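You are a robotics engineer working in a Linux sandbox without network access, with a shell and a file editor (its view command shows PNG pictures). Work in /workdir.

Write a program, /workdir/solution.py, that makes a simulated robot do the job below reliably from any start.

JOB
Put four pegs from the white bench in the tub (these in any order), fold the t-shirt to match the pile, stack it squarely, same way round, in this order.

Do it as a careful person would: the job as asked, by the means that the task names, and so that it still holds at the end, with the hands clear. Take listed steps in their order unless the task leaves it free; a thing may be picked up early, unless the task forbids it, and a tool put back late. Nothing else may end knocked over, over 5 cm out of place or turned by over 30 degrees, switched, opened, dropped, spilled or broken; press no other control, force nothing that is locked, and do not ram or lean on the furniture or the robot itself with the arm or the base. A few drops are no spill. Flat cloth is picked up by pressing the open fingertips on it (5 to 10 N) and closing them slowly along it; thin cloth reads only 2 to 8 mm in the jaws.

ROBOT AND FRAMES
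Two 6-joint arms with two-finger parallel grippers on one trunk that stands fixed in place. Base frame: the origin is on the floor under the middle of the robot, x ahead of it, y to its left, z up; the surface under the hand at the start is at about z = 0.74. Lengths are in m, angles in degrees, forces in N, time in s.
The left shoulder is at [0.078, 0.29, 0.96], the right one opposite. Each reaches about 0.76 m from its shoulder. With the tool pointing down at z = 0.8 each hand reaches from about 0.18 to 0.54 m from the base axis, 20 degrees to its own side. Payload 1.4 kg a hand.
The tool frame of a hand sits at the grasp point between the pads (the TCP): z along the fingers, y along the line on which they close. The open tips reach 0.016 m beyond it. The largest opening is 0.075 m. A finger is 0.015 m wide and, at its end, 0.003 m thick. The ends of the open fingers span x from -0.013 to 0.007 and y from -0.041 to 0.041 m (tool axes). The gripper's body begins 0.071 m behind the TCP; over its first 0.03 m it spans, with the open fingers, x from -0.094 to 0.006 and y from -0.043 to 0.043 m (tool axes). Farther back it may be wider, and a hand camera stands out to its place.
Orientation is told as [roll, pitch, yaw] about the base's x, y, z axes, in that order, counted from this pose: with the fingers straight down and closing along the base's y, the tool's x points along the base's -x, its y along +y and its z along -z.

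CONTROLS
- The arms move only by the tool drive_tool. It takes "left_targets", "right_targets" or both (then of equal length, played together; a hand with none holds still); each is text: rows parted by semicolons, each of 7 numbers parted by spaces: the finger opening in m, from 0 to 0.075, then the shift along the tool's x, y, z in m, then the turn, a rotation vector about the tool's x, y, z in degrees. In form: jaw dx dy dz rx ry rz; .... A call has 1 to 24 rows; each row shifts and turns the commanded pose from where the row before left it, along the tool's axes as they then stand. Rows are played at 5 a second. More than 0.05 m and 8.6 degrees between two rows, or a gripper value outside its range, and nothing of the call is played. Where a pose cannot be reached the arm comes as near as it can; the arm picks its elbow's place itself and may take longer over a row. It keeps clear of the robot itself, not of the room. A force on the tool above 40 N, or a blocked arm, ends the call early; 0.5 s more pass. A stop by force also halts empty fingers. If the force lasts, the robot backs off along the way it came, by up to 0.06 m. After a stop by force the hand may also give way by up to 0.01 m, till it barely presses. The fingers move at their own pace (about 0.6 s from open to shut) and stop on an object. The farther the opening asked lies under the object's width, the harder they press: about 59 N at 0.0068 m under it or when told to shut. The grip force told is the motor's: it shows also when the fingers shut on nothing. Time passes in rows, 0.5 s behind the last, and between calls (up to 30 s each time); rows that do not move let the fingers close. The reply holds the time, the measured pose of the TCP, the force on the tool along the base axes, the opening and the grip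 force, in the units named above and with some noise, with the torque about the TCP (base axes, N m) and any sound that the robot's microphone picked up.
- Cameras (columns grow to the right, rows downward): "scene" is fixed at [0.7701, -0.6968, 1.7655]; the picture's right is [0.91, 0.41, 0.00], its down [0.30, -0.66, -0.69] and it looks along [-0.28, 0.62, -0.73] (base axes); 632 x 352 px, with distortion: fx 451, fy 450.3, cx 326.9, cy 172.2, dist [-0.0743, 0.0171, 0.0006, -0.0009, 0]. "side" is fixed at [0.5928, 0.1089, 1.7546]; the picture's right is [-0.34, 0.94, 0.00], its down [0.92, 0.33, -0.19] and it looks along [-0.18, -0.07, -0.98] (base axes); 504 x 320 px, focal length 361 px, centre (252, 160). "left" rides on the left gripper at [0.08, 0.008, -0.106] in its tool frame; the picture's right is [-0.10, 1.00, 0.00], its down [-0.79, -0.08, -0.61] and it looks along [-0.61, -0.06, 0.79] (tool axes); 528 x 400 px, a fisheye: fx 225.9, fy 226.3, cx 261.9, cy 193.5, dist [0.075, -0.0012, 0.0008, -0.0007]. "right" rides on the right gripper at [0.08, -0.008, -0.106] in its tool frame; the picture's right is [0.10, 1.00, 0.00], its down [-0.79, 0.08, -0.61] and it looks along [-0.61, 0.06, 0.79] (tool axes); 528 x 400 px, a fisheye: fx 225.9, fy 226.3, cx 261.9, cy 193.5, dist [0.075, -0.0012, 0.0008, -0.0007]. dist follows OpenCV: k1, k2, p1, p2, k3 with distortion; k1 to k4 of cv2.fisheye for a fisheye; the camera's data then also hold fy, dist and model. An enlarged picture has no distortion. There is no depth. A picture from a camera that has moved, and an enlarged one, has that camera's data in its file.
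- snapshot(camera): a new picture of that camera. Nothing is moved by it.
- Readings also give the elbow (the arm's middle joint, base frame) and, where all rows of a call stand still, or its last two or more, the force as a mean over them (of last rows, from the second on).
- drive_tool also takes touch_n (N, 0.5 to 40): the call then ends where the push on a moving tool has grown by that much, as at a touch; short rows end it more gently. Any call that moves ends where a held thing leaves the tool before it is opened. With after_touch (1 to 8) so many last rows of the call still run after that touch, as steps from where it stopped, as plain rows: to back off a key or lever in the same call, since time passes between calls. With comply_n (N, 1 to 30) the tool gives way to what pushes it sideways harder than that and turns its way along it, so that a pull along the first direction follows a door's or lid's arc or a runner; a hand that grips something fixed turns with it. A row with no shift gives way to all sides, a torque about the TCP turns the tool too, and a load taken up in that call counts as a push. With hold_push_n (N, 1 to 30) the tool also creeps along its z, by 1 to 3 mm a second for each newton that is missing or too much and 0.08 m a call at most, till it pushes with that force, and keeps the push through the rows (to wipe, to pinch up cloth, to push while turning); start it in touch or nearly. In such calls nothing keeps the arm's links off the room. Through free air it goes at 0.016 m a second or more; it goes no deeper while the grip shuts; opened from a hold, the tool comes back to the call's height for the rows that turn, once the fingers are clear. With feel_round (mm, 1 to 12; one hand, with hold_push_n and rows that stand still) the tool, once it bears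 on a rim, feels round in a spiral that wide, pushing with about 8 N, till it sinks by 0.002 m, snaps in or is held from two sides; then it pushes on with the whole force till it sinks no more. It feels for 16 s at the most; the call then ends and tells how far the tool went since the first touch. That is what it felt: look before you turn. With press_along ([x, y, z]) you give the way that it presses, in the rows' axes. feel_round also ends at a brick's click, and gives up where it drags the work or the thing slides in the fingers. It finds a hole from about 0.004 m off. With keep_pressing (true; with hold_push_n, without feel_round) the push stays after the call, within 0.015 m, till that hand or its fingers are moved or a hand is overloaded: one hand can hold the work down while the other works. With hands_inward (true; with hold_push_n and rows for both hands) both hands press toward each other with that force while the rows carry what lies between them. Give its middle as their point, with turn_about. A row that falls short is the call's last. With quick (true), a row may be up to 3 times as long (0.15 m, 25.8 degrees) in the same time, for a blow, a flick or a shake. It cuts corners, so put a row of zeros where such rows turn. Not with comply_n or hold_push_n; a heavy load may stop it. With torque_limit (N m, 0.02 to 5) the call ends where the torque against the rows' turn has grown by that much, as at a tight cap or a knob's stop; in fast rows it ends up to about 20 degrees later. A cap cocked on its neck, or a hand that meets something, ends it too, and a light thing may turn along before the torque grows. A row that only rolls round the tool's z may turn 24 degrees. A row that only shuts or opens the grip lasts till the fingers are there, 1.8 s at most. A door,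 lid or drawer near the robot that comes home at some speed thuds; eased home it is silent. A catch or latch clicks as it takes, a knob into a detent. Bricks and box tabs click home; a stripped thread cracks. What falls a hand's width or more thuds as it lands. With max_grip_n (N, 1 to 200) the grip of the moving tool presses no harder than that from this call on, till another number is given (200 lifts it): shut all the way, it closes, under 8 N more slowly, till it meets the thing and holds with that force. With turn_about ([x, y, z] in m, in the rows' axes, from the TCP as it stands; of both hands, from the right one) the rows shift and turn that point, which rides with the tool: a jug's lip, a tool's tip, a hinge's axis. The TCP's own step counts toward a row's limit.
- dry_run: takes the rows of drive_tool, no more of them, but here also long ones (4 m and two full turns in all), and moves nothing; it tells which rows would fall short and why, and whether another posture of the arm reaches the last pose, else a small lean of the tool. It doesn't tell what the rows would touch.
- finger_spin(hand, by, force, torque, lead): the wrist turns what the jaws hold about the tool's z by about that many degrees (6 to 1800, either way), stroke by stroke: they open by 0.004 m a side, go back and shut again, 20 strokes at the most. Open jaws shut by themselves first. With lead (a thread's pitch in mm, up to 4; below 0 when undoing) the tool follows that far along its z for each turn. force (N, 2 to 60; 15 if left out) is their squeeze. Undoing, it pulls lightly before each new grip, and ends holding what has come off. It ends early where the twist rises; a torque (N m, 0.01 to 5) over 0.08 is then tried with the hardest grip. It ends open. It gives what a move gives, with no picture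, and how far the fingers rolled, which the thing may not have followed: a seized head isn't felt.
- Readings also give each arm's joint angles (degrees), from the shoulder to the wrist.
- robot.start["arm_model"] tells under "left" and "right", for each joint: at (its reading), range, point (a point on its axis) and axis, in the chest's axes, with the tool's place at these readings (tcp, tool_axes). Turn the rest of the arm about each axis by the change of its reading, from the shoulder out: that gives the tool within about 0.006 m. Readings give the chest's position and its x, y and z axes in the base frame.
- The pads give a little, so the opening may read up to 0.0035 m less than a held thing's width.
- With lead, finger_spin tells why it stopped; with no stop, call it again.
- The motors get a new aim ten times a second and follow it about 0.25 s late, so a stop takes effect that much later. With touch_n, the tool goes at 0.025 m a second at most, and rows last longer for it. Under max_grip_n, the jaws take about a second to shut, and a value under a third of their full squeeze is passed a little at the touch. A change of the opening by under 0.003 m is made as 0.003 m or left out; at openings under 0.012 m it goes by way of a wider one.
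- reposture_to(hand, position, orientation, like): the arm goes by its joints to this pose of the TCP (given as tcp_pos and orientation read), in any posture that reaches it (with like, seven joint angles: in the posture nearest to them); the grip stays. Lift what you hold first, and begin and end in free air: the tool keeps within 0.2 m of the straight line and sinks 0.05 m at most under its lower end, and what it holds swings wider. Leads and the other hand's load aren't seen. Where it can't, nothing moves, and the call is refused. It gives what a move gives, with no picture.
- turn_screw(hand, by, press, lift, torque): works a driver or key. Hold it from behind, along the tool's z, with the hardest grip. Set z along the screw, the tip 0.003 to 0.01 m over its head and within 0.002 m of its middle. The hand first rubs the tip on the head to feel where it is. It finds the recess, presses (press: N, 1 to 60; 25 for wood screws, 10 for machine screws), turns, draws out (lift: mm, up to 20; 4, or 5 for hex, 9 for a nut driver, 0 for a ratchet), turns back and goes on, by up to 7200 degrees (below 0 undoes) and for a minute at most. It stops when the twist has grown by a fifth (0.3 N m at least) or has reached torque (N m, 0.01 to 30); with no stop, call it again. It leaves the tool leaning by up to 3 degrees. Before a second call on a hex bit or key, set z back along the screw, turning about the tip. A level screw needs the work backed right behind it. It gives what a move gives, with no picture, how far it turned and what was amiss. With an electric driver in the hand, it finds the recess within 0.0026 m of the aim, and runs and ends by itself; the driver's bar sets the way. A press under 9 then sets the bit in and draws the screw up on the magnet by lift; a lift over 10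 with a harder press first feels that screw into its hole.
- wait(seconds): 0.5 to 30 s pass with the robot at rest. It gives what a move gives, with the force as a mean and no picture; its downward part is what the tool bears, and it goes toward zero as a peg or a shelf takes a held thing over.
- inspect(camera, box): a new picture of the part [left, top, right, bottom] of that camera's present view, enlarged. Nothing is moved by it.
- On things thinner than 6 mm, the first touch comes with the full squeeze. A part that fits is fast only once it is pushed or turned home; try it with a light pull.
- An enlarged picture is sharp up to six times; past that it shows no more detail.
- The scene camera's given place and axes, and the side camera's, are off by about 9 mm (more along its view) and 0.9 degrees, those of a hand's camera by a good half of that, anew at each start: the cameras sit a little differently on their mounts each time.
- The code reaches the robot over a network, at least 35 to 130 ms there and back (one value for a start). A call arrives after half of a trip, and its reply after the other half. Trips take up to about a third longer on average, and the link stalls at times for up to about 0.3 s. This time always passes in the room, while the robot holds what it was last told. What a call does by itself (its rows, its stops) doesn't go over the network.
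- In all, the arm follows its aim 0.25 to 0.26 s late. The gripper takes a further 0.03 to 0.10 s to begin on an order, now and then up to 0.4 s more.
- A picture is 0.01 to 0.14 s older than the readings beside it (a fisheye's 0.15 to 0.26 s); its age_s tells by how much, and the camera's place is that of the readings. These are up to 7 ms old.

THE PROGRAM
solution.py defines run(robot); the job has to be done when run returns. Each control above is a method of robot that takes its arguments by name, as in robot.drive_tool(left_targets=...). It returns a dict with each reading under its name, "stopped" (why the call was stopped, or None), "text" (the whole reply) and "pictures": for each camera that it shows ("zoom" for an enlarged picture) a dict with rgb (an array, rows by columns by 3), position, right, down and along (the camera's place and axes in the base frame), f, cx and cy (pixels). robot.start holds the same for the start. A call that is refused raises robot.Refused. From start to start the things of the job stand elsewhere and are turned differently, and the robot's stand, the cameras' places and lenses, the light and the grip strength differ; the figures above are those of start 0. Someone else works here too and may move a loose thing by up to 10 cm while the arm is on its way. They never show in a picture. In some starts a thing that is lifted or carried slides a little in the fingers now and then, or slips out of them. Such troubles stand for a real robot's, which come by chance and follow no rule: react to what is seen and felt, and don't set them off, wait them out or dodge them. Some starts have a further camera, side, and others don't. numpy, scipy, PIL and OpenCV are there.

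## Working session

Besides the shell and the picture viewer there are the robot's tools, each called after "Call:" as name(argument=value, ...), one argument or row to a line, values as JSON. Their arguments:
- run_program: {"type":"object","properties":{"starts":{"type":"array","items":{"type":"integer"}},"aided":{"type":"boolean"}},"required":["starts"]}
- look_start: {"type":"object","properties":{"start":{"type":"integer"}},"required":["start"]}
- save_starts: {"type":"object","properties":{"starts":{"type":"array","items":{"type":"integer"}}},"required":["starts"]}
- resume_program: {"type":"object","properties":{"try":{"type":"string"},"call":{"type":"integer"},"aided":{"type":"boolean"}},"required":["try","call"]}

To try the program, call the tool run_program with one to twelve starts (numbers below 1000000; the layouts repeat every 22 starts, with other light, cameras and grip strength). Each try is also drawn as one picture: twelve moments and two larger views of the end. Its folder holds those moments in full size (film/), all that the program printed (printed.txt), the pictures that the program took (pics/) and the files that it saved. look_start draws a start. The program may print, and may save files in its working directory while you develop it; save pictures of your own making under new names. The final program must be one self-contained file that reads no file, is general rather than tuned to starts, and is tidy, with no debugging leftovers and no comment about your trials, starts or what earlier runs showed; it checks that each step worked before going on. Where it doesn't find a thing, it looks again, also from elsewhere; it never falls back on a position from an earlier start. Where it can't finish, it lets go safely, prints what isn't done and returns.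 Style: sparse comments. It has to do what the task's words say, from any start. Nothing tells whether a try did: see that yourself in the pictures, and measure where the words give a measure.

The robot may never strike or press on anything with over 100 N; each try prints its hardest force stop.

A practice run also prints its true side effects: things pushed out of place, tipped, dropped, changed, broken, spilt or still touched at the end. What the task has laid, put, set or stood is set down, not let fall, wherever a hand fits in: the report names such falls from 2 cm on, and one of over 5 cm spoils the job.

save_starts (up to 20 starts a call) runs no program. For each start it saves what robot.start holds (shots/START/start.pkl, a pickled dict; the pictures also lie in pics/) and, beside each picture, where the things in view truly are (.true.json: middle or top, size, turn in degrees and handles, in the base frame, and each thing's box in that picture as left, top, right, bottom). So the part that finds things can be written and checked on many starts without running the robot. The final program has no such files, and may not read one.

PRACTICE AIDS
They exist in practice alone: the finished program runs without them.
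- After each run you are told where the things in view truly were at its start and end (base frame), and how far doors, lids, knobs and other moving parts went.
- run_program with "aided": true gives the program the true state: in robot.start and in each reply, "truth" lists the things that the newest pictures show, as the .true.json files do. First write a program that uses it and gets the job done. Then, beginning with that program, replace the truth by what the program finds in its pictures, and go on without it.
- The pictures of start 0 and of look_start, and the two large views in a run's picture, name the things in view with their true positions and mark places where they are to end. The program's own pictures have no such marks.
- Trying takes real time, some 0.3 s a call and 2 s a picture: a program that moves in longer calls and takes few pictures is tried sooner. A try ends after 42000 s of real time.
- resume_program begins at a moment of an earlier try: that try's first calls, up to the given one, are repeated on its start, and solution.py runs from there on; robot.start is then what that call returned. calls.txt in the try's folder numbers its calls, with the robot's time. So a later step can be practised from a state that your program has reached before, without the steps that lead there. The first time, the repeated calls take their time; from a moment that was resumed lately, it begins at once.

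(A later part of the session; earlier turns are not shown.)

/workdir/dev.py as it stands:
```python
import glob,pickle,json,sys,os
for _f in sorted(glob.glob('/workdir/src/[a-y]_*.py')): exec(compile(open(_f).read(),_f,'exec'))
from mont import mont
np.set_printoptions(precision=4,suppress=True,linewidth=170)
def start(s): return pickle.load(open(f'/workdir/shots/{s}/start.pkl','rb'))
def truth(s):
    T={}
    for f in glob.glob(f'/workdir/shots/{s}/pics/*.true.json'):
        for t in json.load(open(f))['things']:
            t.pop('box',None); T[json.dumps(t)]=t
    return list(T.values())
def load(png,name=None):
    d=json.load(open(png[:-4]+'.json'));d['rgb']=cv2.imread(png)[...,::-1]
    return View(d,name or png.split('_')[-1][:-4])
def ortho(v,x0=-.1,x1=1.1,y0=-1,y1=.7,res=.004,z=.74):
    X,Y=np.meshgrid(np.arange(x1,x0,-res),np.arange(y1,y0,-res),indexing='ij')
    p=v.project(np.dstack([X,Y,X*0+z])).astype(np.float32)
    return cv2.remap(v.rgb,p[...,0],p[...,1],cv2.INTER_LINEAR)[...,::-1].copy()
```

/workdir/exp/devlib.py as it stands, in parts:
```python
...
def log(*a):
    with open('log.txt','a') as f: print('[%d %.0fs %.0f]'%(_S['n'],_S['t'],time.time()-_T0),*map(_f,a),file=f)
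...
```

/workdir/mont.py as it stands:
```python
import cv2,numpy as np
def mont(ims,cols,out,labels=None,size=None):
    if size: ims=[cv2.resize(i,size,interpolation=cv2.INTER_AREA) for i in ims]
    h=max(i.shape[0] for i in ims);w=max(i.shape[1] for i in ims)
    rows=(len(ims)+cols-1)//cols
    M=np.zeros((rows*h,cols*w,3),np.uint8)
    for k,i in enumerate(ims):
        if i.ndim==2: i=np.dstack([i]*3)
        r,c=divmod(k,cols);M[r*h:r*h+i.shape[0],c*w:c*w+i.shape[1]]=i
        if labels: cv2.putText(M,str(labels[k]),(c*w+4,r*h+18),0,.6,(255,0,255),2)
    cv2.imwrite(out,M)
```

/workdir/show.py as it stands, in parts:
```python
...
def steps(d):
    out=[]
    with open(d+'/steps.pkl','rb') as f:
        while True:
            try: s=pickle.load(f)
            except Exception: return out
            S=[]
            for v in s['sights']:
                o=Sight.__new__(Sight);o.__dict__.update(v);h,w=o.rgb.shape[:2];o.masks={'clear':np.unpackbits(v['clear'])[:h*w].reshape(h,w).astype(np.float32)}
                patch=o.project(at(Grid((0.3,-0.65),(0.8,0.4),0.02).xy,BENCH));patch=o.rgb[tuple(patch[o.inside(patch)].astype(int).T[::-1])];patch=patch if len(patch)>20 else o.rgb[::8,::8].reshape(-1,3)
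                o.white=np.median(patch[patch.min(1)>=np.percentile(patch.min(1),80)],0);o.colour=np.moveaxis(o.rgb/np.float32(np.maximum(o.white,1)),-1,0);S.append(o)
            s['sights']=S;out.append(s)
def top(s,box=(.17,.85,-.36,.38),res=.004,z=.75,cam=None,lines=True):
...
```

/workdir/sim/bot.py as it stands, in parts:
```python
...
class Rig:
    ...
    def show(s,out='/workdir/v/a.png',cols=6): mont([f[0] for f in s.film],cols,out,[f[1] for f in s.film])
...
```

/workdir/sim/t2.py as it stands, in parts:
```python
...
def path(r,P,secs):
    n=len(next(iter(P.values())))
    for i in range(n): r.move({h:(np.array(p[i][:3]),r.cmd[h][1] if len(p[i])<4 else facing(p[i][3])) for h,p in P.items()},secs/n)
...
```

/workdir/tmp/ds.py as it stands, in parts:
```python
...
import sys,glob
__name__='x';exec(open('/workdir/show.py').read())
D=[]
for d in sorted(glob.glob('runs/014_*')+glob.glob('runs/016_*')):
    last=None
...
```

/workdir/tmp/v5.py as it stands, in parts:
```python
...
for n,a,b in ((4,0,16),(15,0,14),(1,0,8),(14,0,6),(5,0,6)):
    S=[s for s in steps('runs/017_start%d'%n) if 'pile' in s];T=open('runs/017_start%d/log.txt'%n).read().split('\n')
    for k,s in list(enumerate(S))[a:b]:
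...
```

```bash
cd /workdir; cat src/i_shirt.py src/j_stack.py exp/e8.py exp/devlib.py build.sh
```

```text
# ---------------------------------------------------------------- spreading and folding

HANG = np.array([0.47, 1.23])
WIDEST = 0.54
WIPE = 0.03
FOLDING_LANE = 0.03
HEM_SWIVEL = -8.0


class Shirt:
    """Takes the shirt from loose, through one side and both sides folded in, to a packet."""

    def __init__(self, bench):
        self.bench, self.body = bench, bench.body
        self.stage, self.held, self.kind = "loose", None, None
        self.offsets, self.prints = np.full(2, CREASE), [0]
        self.dice = np.random.default_rng(0)

    def work(self):
        """One step, chosen by how the shirt lies after the last one."""
        shape, stage = Shape(self.bench.grid, self.bench.shirt), self.stage
        self.stage = "loose"
        self.prints.append(self.print_area())
        try:
            if stage == "one side" and (found := self.one_side_in(shape)):
                self.fold_far_side(shape, *found)
            elif stage == "strip" and (found := self.strip(shape)):
                self.fold_in_half(shape, found)
            else:
                self.spread(shape)
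        except Miss:
            self.stage = stage
            self.prints.pop()
            raise

    def lane(self):
        """The y on which the shirt is laid out, between the pile and the tub."""
        return np.clip(self.bench.pile.world(corners_of(PILE_HALF))[:, 1].max() + 0.3, 0, 0.05)

    def print_area(self):
        grid = Grid((0.2, -0.4), (0.85, 0.4), 0.005)
        white, ochre = (footprint(self.bench.sights, colour, grid, [BENCH + 0.008]) for colour in ("white", "ochre"))
        inner = self.bench.grid.sample(morph(self.bench.shirt, cv2.MORPH_ERODE, 5), grid.xy) > 0.5
        return ((white + ochre > 0.5) & inner).sum() * grid.step ** 2

    def just_held(self, pair):
        return self.held is not None and norm(pair[:, None] - self.held).min(1).max() < 0.075

    def shoulder_beside(self, shape, frame):
        """The place within the right hand's easy reach that is nearest to the collar on its side."""
        points = shape.points[norm(shape.points - self.body.arm["right"].base) < 0.675]
        return points[np.argmin(norm(points - frame.world([-0.215, 0.09])))]

    def choices(self, shape):
        """Kinds of hold with two places on the outline, the most telling first."""
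        mirrored = []
        for frame, side, sleeved in shape.sides():
            pair = shape.crease(frame, side, self.offsets)
            laid = self.just_held(frame.world([HEM * [1, side]]))
            log("side", side, sleeved, laid, pair.tolist(), norm(pair[0] - pair[1]))  #DEV
            if not 0.3 < norm(pair[0] - pair[1]) < 0.48:
                continue
            if laid and self.kind == "hem" and side > 0 and abs(wrap(frame.yaw - 180)) < 40:
                yield "under", np.array([pair[0], self.shoulder_beside(shape, frame)])
            elif sleeved and not laid:
                yield "under" if side > 0 else "over", pair
                mirrored.append(("under", pair[::-1]))
        hems = sorted(shape.hems(), key=lambda hem: hem[0])
        pairs = [("hem", pair) for flaw, pair in hems
                 if shape.area > 0.07 and flaw < self.dice.uniform(1, 1.6) and not self.just_held(pair)]
        edges = sorted(shape.edges(), key=lambda edge: 0.25 * self.just_held(edge[1]) - self.dice.normal(edge[0], 0.03))
        for kind, pair in pairs + mirrored * (self.kind != "under") + [("any", pair) for _, pair in edges]:
            for order in sorted((1, -1), key=lambda order: abs(swivel(pair[::order]))):
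                yield kind, pair[::order]

    def spread(self, shape):
        """Takes the shirt at two places, lets it hang from them and lays it out.

        Held on the line of a side fold, that side hangs down double and lands folded, over the shirt or under it."""
        for kind, pair in self.choices(shape):
            creased = kind in ("over", "under")
            exact = creased and abs(norm(pair[0] - pair[1]) - np.ptp(CREASE_ENDS)) < 0.025
            lane = FOLDING_LANE if creased else self.lane()
            pinches = [Pinch(a - INSET * unit(a - b), heading(a - b)) if creased else shape.pinch(a) for a, b in (pair, pair[::-1])]
            points = np.array([pinch.point for pinch in pinches])
            if abs(swivel(points)) > 125 or not self.bench.is_free(np.vstack([points, pair])):
                continue
            span = min(norm(points[0] - points[1]) + 0.004, WIDEST)
            hold = Hold(self.body, pinches, [at(points, BENCH + 0.1),
                                             abreast((points.mean(0) + [HANG[0], lane]) / 2, 1.02, span, swivel(points) / 2),
                                             abreast([HANG[0], lane], 1.15 if exact else HANG[1], span)])
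            log("choice", kind, exact, points.tolist(), hold.plan and hold.plan.cost)  #DEV
            if hold.plan:
                draw(points, kind, self.bench)  #DEV
                hold.pinch()
                self.held, self.kind = None, kind
                hold.lift().take(hold.plan, 0, speed=0.25).take(hold.plan, 1, 2, speed=0.4).play()
                held("hang")  #DEV
                span = span if exact else self.stretch(hold, span, lane)
                self.lay_out(hold, span, lane, kind)
                self.stage = "one side" if kind == "over" else "loose"
                return
        raise Failure("no two corners of the shirt are within reach")

    def stretch(self, hold, span, lane):
        """Parts the hands until they lag behind, which shows that the cloth is taut; tells that span."""
        while True:
            reached = norm(np.subtract(*hold.tips()))
            log("stretch", span, reached)  #DEV
            if span - reached > 0.016 or span >= WIDEST or not hold.gripping():
                return reached - 0.3 * max(span - reached, 0)
            span += np.interp(span - reached, [0.004, 0.012], [0.06, 0.03])
            Move(self.body).take(hold.onward([abreast([HANG[0], lane], HANG[1], span)]), 0).play()

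    def lay_out(self, hold, span, lane, kind):
        """Lets the shirt hang still at arm's length, and lays it down while drawing back."""
        height, slope, turned = 1.26, (0.09, 0.04), 0
        if kind == "hem":
            height, slope, turned = 1.22, (0.11, 0.035), HEM_SWIVEL
        elif kind != "any" or span > 0.42:
            height, slope = 1.15, V.get("slope", (0.25, 0.18))
        farthest = outstretched(self.body, abreast([0, lane], 0, span, turned)[:, 1], height)
        frame = Frame((0, lane), turned)
        frame = Frame((frame.local(farthest)[:, 0].min() / frame.axes[0, 0], lane), turned)
        end = max(self.bench.near(lane + np.array([-0.23, 0.23])).max() + 0.04, 0.305) - span / 2 * frame.axes[0, 1]
        end = (end - frame.origin[0]) / frame.axes[0, 0]
        course = [abreast(frame.world([x, 0]), z, span, turned)
                  for x, z in ((0, height), (-slope[0], height - slope[1]), (end + 0.06, BENCH + 0.07), (end, BENCH + 0.02))]
        plan = hold.onward(leaving(course, V.get("wipe", WIPE) * (kind == "over") * unit(course[-1] - course[-1][::-1])[:, :2]))
        self.held = course[-1][:, :2]
        move = Move(self.body).take(plan, 0, speed=0.45).pause(V.get("pause", 3))
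        hold.release(move.take(plan, 1, 2, speed=V.get("speed", 0.4)).take(plan, 3, speed=0.2), plan)

    def one_side_in(self, shape):
        """The shirt's frame and the line of its near crease, if it lies face down with one side neatly in."""
        match = matches(shape.outline, ONE_SIDE_IN, 4)[0]
        local, (along, across) = match.frame.local(shape.points), ONE_SIDE_IN.points.T
        edge = local[(local[:, 1] > 0.05) & (abs(local[:, 0] - 0.01) < 0.19)]
        parts = (along < -0.18) & (abs(across) < 0.11), along > 0.22, (along > 0) & (across < -0.16)
        log("one side", match.score, match.frame.origin, match.frame.yaw, [match.found[part].mean() for part in parts], self.prints[-2:])  #DEV
        if abs(match.frame.yaw - 90) > 30 or len(edge) < 20 or min(match.found[part].mean() for part in parts) < 0.6 - 0.25 * V.get("lax", 0):
            return None
        line = np.polyfit(*edge.T, 1)
        off = np.polyval(line, CREASE_ENDS) - PILE_HALF[1]
        self.offsets = np.clip(self.offsets - 0.5 * off, CREASE - 0.015, CREASE + 0.02)
        log("crease", off, abs(np.polyval(line, edge[:, 0]) - edge[:, 1]).max())  #DEV
        face_down = self.prints[-1] < min(0.0006, self.prints[-2] / 2)
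        return (match.frame, line) if face_down and abs(off).max() < 0.02 + 0.015 * V.get("lax", 0) else None

    def fold_far_side(self, shape, frame, line):
        pinches = [shape.pinch(shape.corner_near(frame.world(place * MIRROR))) for place in (HEM, SLEEVE)]
        grips = frame.local([pinch.point for pinch in pinches])
        crease = (np.polyval(line, grips[:, 0]) - 3 * PILE_HALF[1]) / 2
        ends = np.c_[grips[:, 0], 2 * crease - grips[:, 1] - V.get("allow", [0.01, 0.018])]
        first, last = at(frame.world(grips), BENCH + 0.005), at(frame.world(ends), BENCH + np.array([0.022, 0.028]))
        draw(frame.world(ONE_SIDE_IN.points))  #DEV
        self.fold(pinches, arc(first, last, 0.35 * norm(last - first)))
        self.stage = "strip"

    def fold(self, pinches, course, **manner):
        draw([pinch.point for pinch in pinches], "fold", self.bench)  #DEV
        hold = either_way(self.body, pinches, course, V.get("wipe", WIPE), **manner)
        hold.pinch()
        hold.release(hold.lift().take(hold.plan, 0, -3, speed=0.24), hold.plan)

    def strip(self, shape):
        box = squared(shape, 90)
        log("strip", box.frame.origin, box.frame.yaw, box.half, box.excess, box.fill)  #DEV
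        return box if (abs(box.half - [0.222, PILE_HALF[1]]) < [0.03, 0.028]).all() and box.excess < 0.04 else None

    def fold_in_half(self, shape, strip):
        """Lays the shoulders over onto the hem."""
        frame, grips = strip.frame, shape.end_grips(strip)
        first = at(frame.world(grips), BENCH + 0.005)
        last = at(frame.world(grips * [0, 1.04] + [strip.half[0] - V.get("half", 0.035), 0]), BENCH + 0.032)
        draw(frame.world(corners_of(strip.half)))  #DEV
        self.fold([Pinch(point, frame.yaw + 180) for point in first[:, :2]], arc(first, last, [0.125, 0.125]), firm=SQUARE)
        self.stage = "packet"

    def packet(self):
        """The folded shirt's rectangle, if it is as neat and as large as those of the pile."""
        box = squared(Shape(self.bench.grid, self.bench.shirt), 90)
        log("packet", box.frame.origin, box.frame.yaw, box.half, box.excess, box.fill)  #DEV
        return box if abs(box.half - PILE_HALF).max() < 0.02 and box.excess < 0.025 else None
# ---------------------------------------------------------------- stacking

PACKET_THICKNESS = 0.025
PILE_GAP = 0.035
# A pushed pile follows the fingers best when a point this far ahead of its middle runs straight ahead.
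PUSH_PIVOT = 0.07


def turning_place(berth):
    """Where the pile's corners clear the packet, and a hand fits between the pile and the trunk."""
    return np.array([max(berth.origin[0], 0.44), berth.origin[1] - 0.04])


class Stack:
    """Brings the pile up to the packet, slides the packet onto it, and takes the pile back to its place."""

    def __init__(self, bench):
        self.bench, self.body = bench, bench.body
        self.home = None
        self.laid = False

    def load(self, packet):
        """One step toward having the packet on the pile."""
        pile, frame = self.bench.pile, packet.frame
        berth = Frame(frame.world([-packet.half[0] - PILE_GAP - PILE_HALF[0], 0]), frame.yaw)
        askew = abs(wrap(berth.yaw - pile.yaw))
        goal = turning_place(berth) if askew > 20 else berth.origin
        log("load", berth.local(pile.origin), wrap(pile.yaw - berth.yaw))  #DEV
        if askew > 7 and norm(goal - pile.origin) < 0.05:
            self.turn_pile(berth if askew > 20 else Frame(pile.origin, berth.yaw))
        elif (abs(berth.axes @ (goal - pile.origin)) > [0.025, 0.018]).any():
            self.draw_pile(goal)
        else:
            self.slide_packet(packet)

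    def take_back(self):
        """One step toward having the pile in its place."""
        pile, home = self.bench.pile, self.home
        if abs(wrap(pile.yaw - home.yaw)) > 45:
            yaw = home.yaw + np.clip(wrap(heading(home.origin - pile.origin) + 90 - home.yaw), -25, 25)
            self.turn_pile(Frame(turning_place(pile), yaw))
        else:
            self.push_home()

    def draw_pile(self, goal):
        """Slides the bare pile with the fingertips pressed on its middle."""
        pile = self.bench.pile
        self.home = self.home or pile
        self.body.room.boxes.pop("pile", None)
        steps = [(0, 0.07), (0, 0.014), (0, -0.002), (0.5, -0.002), (1, -0.002), (1, 0.07)]
        shift = goal - pile.origin + 0.01 * unit(goal - pile.origin)
        plan = self.body.plan({"right": [Station(at(pile.origin + share * shift, PILE_TOP + up), 0, LEVEL, STIFF)
                                         for share, up in steps]}, OPEN)
        if not plan:
            raise Failure("the pile cannot be reached")
        draw([pile.origin, goal], "draw", self.bench)  #DEV
        self.bench.pile_goal = Frame(goal, pile.yaw)
        move = Move(self.body).begin(plan, OPEN).take(plan, 1, speed=0.2).take(plan, 2, speed=0.045).press(["right"], V.get("drag", 7), 2)
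        move.take(plan, 3, 4, speed=0.15).pause(1).press(["right"], 0).take(plan, 5, speed=0.2).park().play()

    def turning(self, goal, side, gap=0.03):
        """A plan for turning the pile by pushing near two opposite corners."""
        pile, spin, paths = self.bench.pile, wrap(goal.yaw - self.bench.pile.yaw), {}
        steps = [(0, gap, 0.11), (0, gap, 0.01), *((share, 0.007, 0.01) for share in np.linspace(0, 1, 5)),
                 (1, gap, 0.014), (1, 1.5 * gap, 0.11)]
        for hand, yaw in zip(HANDS, pile.yaw + 90 * side + np.array([0, 180])):
            paths[hand] = []
            for share, off, up in steps:
                frame = Frame(pile.origin + share * (goal.origin - pile.origin), yaw + share * spin)
                spot = frame.world([-PILE_HALF[side % 2] - off, np.sign(spin) * (0.03 - PILE_HALF[1 - side % 2])])
                out = self.body.arm[hand].bearing(spot)
                paths[hand].append(Station(at(spot, BENCH + up), out + 15 * way(2 * (frame.yaw - out))[1],
                                           SUPPLE, STIFF, 25 * frame.axes[0]))
        crossed = any(abs(swivel([paths[h][k].tip for h in HANDS])) > 100 for k in (0, -1))
        return None if crossed else self.body.plan(paths, 0.004)

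    def turn_pile(self, goal):
        self.body.room.boxes.pop("pile", None)
        plan = next(filter(None, (cheapest(self.turning(goal, side, gap) for side in range(4)) for gap in (0.03, 0.018))), None)
        if not plan:
            raise Failure("the pile cannot be turned")
        log("turn", plan.cost, goal.origin, goal.yaw)  #DEV
        draw(goal.world(corners_of(PILE_HALF))); draw([tip_of(p)[:2] for p in plan.poses["left"]])  #DEV
        draw([tip_of(p)[:2] for p in plan.poses["right"]], "turn", self.bench)  #DEV
        self.bench.pile_goal = goal
        move = Move(self.body).begin(plan, 0.004).take(plan, 1, speed=0.17).take(plan, 2, speed=0.05)
        move.take(plan, 3, -3, speed=0.1).pause(1).take(plan, -2, -1, speed=0.2).park().play()

    def slide_packet(self, packet):
        """Draws the packet by its fold up over the pile's collar end; it never hangs, so it stays folded."""
        frame, pile = packet.frame, self.bench.pile
        grips = Shape(self.bench.grid, self.bench.shirt).end_grips(packet)
        end = V.get("end", 0.028) - PILE_HALF[0]
        course = [at(frame.world(grips - [0.005, 0]), BENCH + 0.055)]
        course += [at(pile.world(grips * [0, 1.03] + [along, 0]), PILE_TOP + up)
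                   for along, up in ((PILE_HALF[0], 0.04), (end + 0.07, 0.036), (end, 0.02))]
        draw(frame.world(corners_of(packet.half))); draw(frame.world(grips), "carry", self.bench)  #DEV
        hold = either_way(self.body, [Pinch(point, frame.yaw + 180 - side * V.get("splay", 0)) for point, side in zip(frame.world(grips), (1, -1))], course, V.get("swipe", 0), firm=SQUARE, jaw=0.048)
        hold.pinch()
        self.laid, self.bench.pile_top = True, PILE_TOP + PACKET_THICKNESS
        hold.release(hold.lift().take(hold.plan, 0, -3, speed=0.15), hold.plan)

    def is_home(self, tolerance):
        corners = corners_of(PILE_HALF)
        return not self.home or abs(self.home.local(self.bench.pile.world(corners)) - corners).max() < tolerance

    def pushing(self, side):
        """A plan for pushing on one side of the pile with both fingertips, along a curve that ends at its place."""
        pile, home = (Frame(frame.origin, frame.yaw + 90 * side) for frame in (self.bench.pile, self.home))
        first, spin = pile.world([PUSH_PIVOT, 0]), wrap(home.yaw - pile.yaw)
        short = 0.03 if norm(home.origin - pile.origin) > 0.12 else 0
        shift = home.world([PUSH_PIVOT - short, 0]) - first
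        aside = wrap(heading(shift) - pile.yaw - spin / 2)
        drift, most = np.clip(aside, -8, 8), min(45, 150 * norm(shift))
        share = np.linspace(0, 1, 3 + int(norm(shift) / 0.06))
        yaws = pile.yaw + spin * share + np.clip((aside - drift) * np.pi / 2, -most, most) * np.sin(np.pi * share)
        track = np.vstack([[0, 0], np.cumsum(way((yaws[1:] + yaws[:-1]) / 2 + drift), 0)])
        track = first + track * (shift @ home.axes[0]) / (track[-1] @ home.axes[0])
        steps = [(0, 0.04, 0.11), (0, 0.035, 0.012)] + [(k, 0.004, 0.012) for k in range(len(track))] + [(-1, 0.035, 0.02), (-1, 0.045, 0.11)]
        return self.body.plan({"right": [
            Station(at(track[k] - way(yaws[k]) * (PUSH_PIVOT + PILE_HALF[side % 2] + off), BENCH + up), yaws[k],
                    SUPPLE if up > 0.1 else (0.6, 0.08, 0.6), STIFF, 32 * way(yaws[k])) for k, off, up in steps]}, OPEN)

    def push_home(self):
        pile = self.bench.pile
        self.body.room.boxes.pop("pile", None)
        for side in np.argsort(-way(90 * np.arange(4)) @ pile.local(self.home.origin))[:2]:
            plan = self.pushing(side)
            log("push", side, plan and plan.cost, self.home.local(pile.origin), pile.yaw - self.home.yaw)  #DEV
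            if priced(plan, 0, 60):
                draw(self.home.world(corners_of(PILE_HALF)))  #DEV
                draw([tip_of(pose)[:2] for pose in plan.poses["right"]], "push", self.bench)  #DEV
                self.bench.pile_goal = self.home
                return Move(self.body).begin(plan, OPEN).take(plan, 1, speed=0.17).take(plan, 2, speed=0.05) \
                    .take(plan, 3, -3, speed=0.1).pause(1).take(plan, -2, -1, speed=0.2).park().play()
        raise Failure("the pile cannot be pushed back to its place")
def let_go(b):
    high=[h for h in HANDS if b.tip(h)[2]>.82 and b.row[h].jaw==0 and b.width(h)>.0006]
    if high:
        p=b.plan({h:[Station([.36,.03+SIGN[h]*.12,.77],b.arm[h].bearing([.4,0]))] for h in HANDS},.03)
        Move(b).take(p,0,speed=.25).attempt()
    m=Move(b);low=[h for h in HANDS if b.tip(h)[2]<.86]
    if low: m.press(low,0).grip(low,.04).pause(2).follow({h:[(m.last(h)[0]+UP*.08-at(way(b.arm[h].bearing(b.tip(h))),0)*.015,m.last(h)[1])] for h in low},.2).attempt(max_grip_n=200)
def run(robot):
    robot=Spy(robot); b=Body(robot); B=Bench(b); P=Pegs(B); S=Shirt(B); K=Stack(B); _S['eyes']=B.eyes
    V.update(variant(robot)); log('variant',V)
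    if 'BOT' in globals() and not BOT.pegs: B.survey();B.find_edge()
    else: B.get_bearings()
    if not B.pile: B.search()
    pickle.dump((_S['model'],B.eyes.errors,[b.arm[h].bias for h in HANDS],B.edge.origin,B.edge.yaw,B.pile.origin,B.pile.yaw),open('state.pkl','wb'))
    for k in range(9):
        try:
            if B.find_pegs(): P.store_one()
            elif P.tub_in_the_way(): P.mind_heap();P.set_tub_aside()
            else: break
        except Failure as e:
            log('FAIL',e); let_go(b)
        B.survey()
    pushes=0
    for k in range(V.get('steps',STEPS)):
        if time.time()-_T0>LIMIT-1500*(S.stage=='loose') or not B.tub or P.tub_in_the_way(): break
        V['lax']=k>=11 or time.time()-_T0>4800
        try:
            if K.laid:
                if K.is_home(.012) or pushes>3: break
                pushes+=1;K.take_back()
            elif S.stage=='packet': K.load(S.packet() or squared(Shape(B.grid,B.shirt),90))
            else: S.work()
        except Failure as e:
            log('FAIL',e); let_go(b)
        except Exception:
            log('FAIL',traceback.format_exc()); let_go(b); break
        B.survey()
    draw(B.pile.world(corners_of(PILE_HALF)),'end',B)
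    if K.laid:
        with contextlib.suppress(Failure): B.look_closer('right',B.pile.origin);B.survey()
    if K.laid and not P.tub_is_home() and time.time()-_T0<LIMIT:
        try: P.return_tub()
        except Failure as e: log('FAIL',e); let_go(b)
        B.survey()
    log('END',k,S.stage,K.laid,BOT.score() if 'BOT' in globals() else '')
V={};STEPS=26;LIMIT=7200
def variant(robot):
    if 'BOT' in globals(): return getattr(BOT,'V',{})
    L=[1,2,4,5,9,11,12,14,15,17,20,21];s=which(robot);k=L.index(s) if s in L else 1
    return dict(speed=[.4,.3,.4][k%3],slope=[(.25,.18),(.25,.18),(.24,.15)][k%3],wipe=[.03,0][k%2],swipe=[0,0,.02,.02][k%4],splay=50*(k in(1,3,6,8)),end=.032)
import time, traceback, pickle
np.set_printoptions(precision=3,suppress=True,linewidth=200)
_T0=time.time(); _S={'t':0,'n':0,'truth':None,'lines':[]}
def _f(x):
    if isinstance(x,(float,np.floating)): return round(float(x),4)
    if isinstance(x,(list,tuple)): return [_f(y) for y in x]
    return x
def log(*a):
    with open('log.txt','a') as f: print('[%d %.0fs %.0f]'%(_S['n'],_S['t'],time.time()-_T0),*map(_f,a),file=f)
class Spy:
    def __init__(s,r):
        s.r=r; s.start=dict(r.start); s.Refused=r.Refused; _S['truth']=r.start.get('truth'); _S['robot']=s
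        _S['model']=s.start.get('arm_model')
    def __getattr__(s,k):
        def f(**kw):
            _S['n']+=1
            o=getattr(s.r,k)(**kw)
            _S['t']=o.get('time_s',_S['t'])
            if 'truth' in o and any(t['name']=='teal t-shirt' for t in o['truth']): _S['truth']=o['truth']
            for l in o['text'].split('\n'):
                if k in('drive_tool','wait','reposture_to') and not l.startswith(('left_','right_','chest','time_s')) and l and 'allow a turn' not in l and 'stops so far' not in l: log('  >',l[:150])
            return o
        return f
_REC=[]
def keep(name,now):
    if len(_REC)<20 and 'BOT' not in globals():
        _REC.append((name,{k:v for k,v in now.items() if k not in('pictures','truth')},now['pictures'][name]))
        if len(_REC)==20: pickle.dump((dict(_REC[0][1],arm_model=_S['model']),_REC),open('rec.pkl','wb'))
def shirt():
    t=[t for t in _S['truth'] or [] if t['name']=='teal t-shirt']; return t[0] if t else None
def _dump(label,sights,**more):
    V=[dict({k:v for k,v in s.__dict__.items() if k not in('masks','colour')},clear=np.packbits(s.masks['clear']>0)) for s in sights]
    with open('steps.pkl','ab') as f: pickle.dump(dict(label=label,n=_S['n'],t=_S['t'],sights=V,lines=_S['lines'],truth=shirt(),**more),f)
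    _S['lines']=[]
def draw(points,label=None,bench=None):
    _S['lines'].append(np.array(points))
    if label:
        _dump(label,bench.sights,pile=bench.pile and(bench.pile.origin,bench.pile.yaw),outline=None if bench.shirt is None else bench.grid.outline(bench.shirt).points)
        t=shirt()
        if t: log('truth',{k:v for k,v in t.items() if k not in('name','centre','corners','box')})
def held(tag):
    if 'BOT' in globals(): log(tag,[BOT.held(h) for h in HANDS])
    if tag!='pinch': _dump(tag,[_S['eyes'].look(c) for c in (['scene'] if tag=='hang' else ['scene','right'])])
#!/bin/bash
# usage: build.sh main.py
cd /workdir; : > solution.py
for f in src/[a-y]_*.py "$@"; do cat $f >> solution.py; printf '\n\n' >> solution.py; done
python3 -m py_compile solution.py; date
```

```bash
cd /workdir; export OPENBLAS_NUM_THREADS=1; ./build.sh exp/devlib.py exp/which.py exp/e8.py
cat > tmp/ds2.py <<'E'
# tmp/real.pkl: dict(name,kind(prev),span(prev),next,outline,img)
import sys,glob,re
__name__='x';exec(open('/workdir/show.py').read())
D=[]
for d in sorted(glob.glob('runs/016_*')+glob.glob('runs/017_*')+glob.glob('runs/02*')):
    if not os.path.exists(d+'/steps.pkl'): continue
    S=[s for s in steps(d) if s.get('outline') is not None];T=open(d+'/log.txt').read().split('\n');last=None
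    for k,s in enumerate(S):
        o=s['outline']
        if last is not None and cKDTree(last).query(o)[0].mean()<.004: continue
        last=o;lo=S[k-1]['n'] if k else 0;R=[l for l in T if l.startswith('[') and l[1:].split()[0].isdigit() and lo<int(l[1:].split()[0])<=s['n']]
        st=[float(l.split()[-1]) for l in R if 'stretch' in l];prev=S[k-1]['label'] if k else 'heap'
        if prev in('heap','any','hem','under','over','side','wide'):
            D.append(dict(name=d[6:8]+'_'+d.split('start')[1]+'.%d'%k,kind=prev,span=st[-1] if st else 0,next=s['label'],outline=o,img=top(s,(.22,.82,-.32,.36),.004,lines=False)))
pickle.dump(D,open('tmp/real.pkl','wb'));print(len(D))
E
python3 - < tmp/ds2.py
cat > tmp/v6.py <<'E'
exec(open('dev.py').read())
D=pickle.load(open('tmp/real.pkl','rb'));A=sorted([d for d in D if d['kind']=='any'],key=lambda d:d['span']);print(len(A),[(k,sum(d['kind']==k for d in D)) for k in('hem','under','over','side')])
mont([d['img'] for d in A],11,'v/a.png',['%s %d'%(d['name'][1:],d['span']*1000) for d in A])
E
python3 - < tmp/v6.py
```

```text
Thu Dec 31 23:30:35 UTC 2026
330
145 [('hem', 61), ('under', 13), ('over', 70), ('side', 17)]
```

View /workdir/v/a.png

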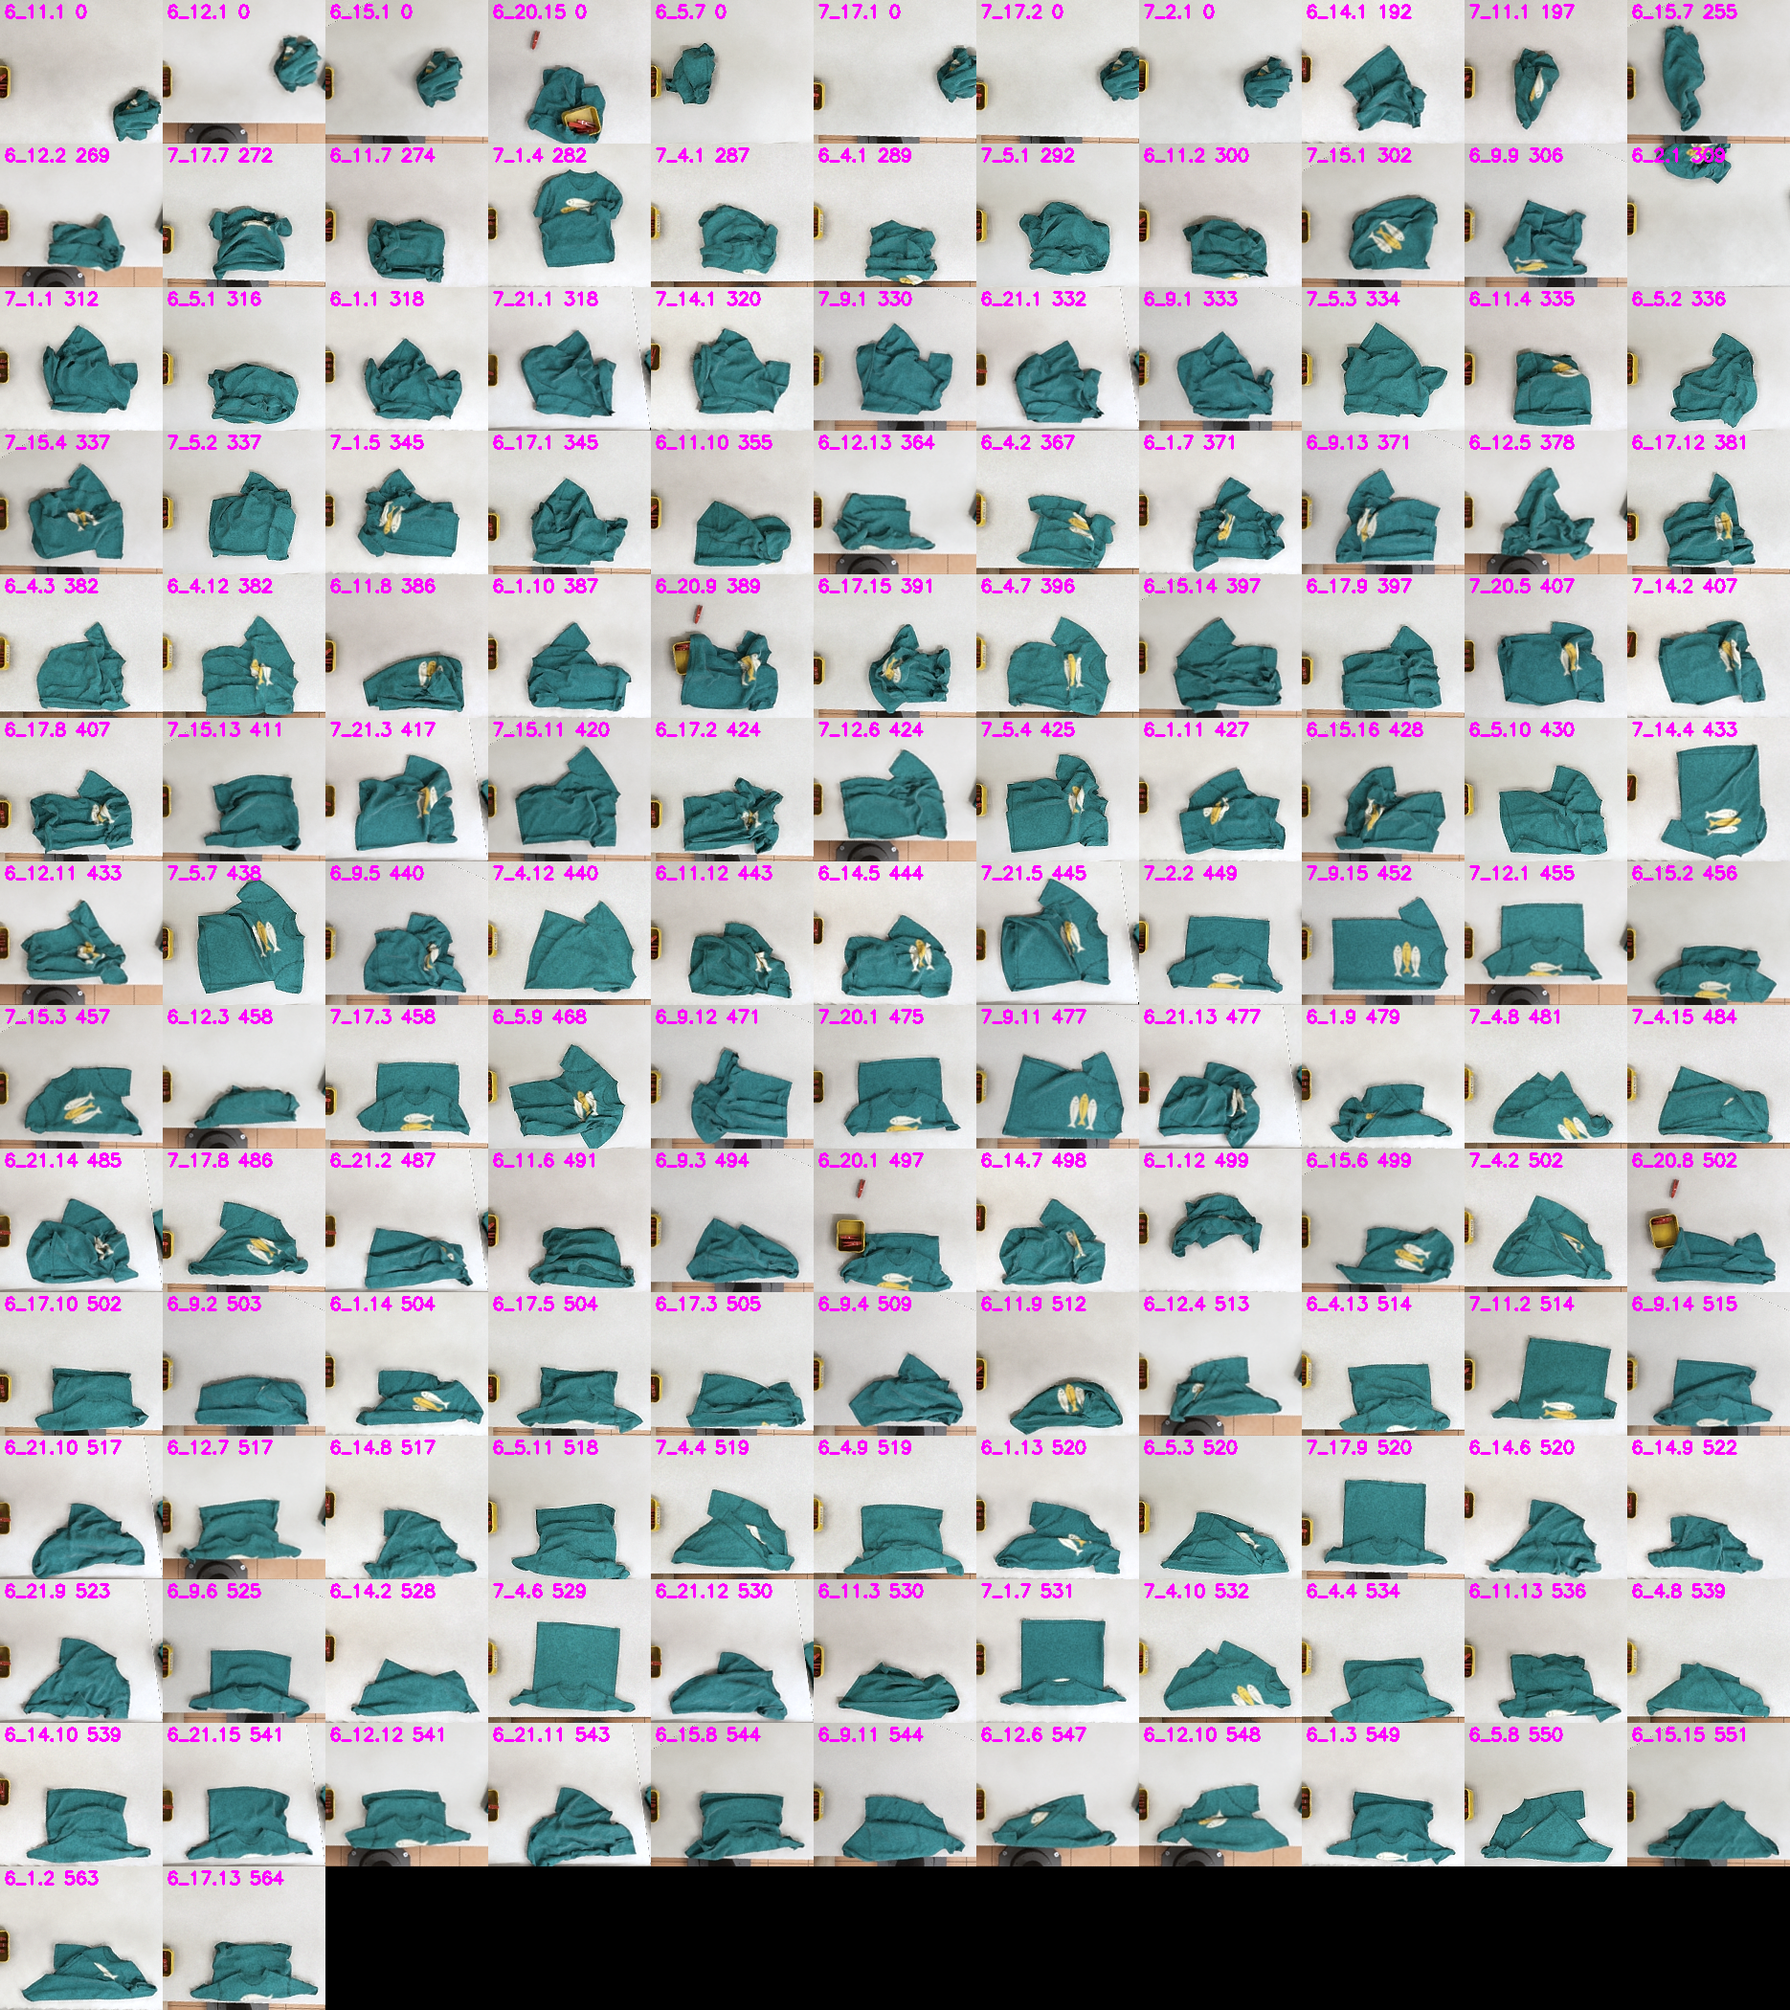

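```bash
cd /workdir; export OPENBLAS_NUM_THREADS=1
cat > tmp/v6.py <<'E'
exec(open('dev.py').read())
D=pickle.load(open('tmp/real.pkl','rb'));A=sorted([d for d in D if d['kind'] in('hem','under','over') and d['name'][:2]=='17'],key=lambda d:(d['kind'],d['span']));print(len(A))
mont([d['img'] for d in A],11,'v/a.png',['%s %s %d'%(d['name'][3:],d['kind'][0],d['span']*1000) for d in A])
E
python3 - < tmp/v6.py
```

```text
102
```

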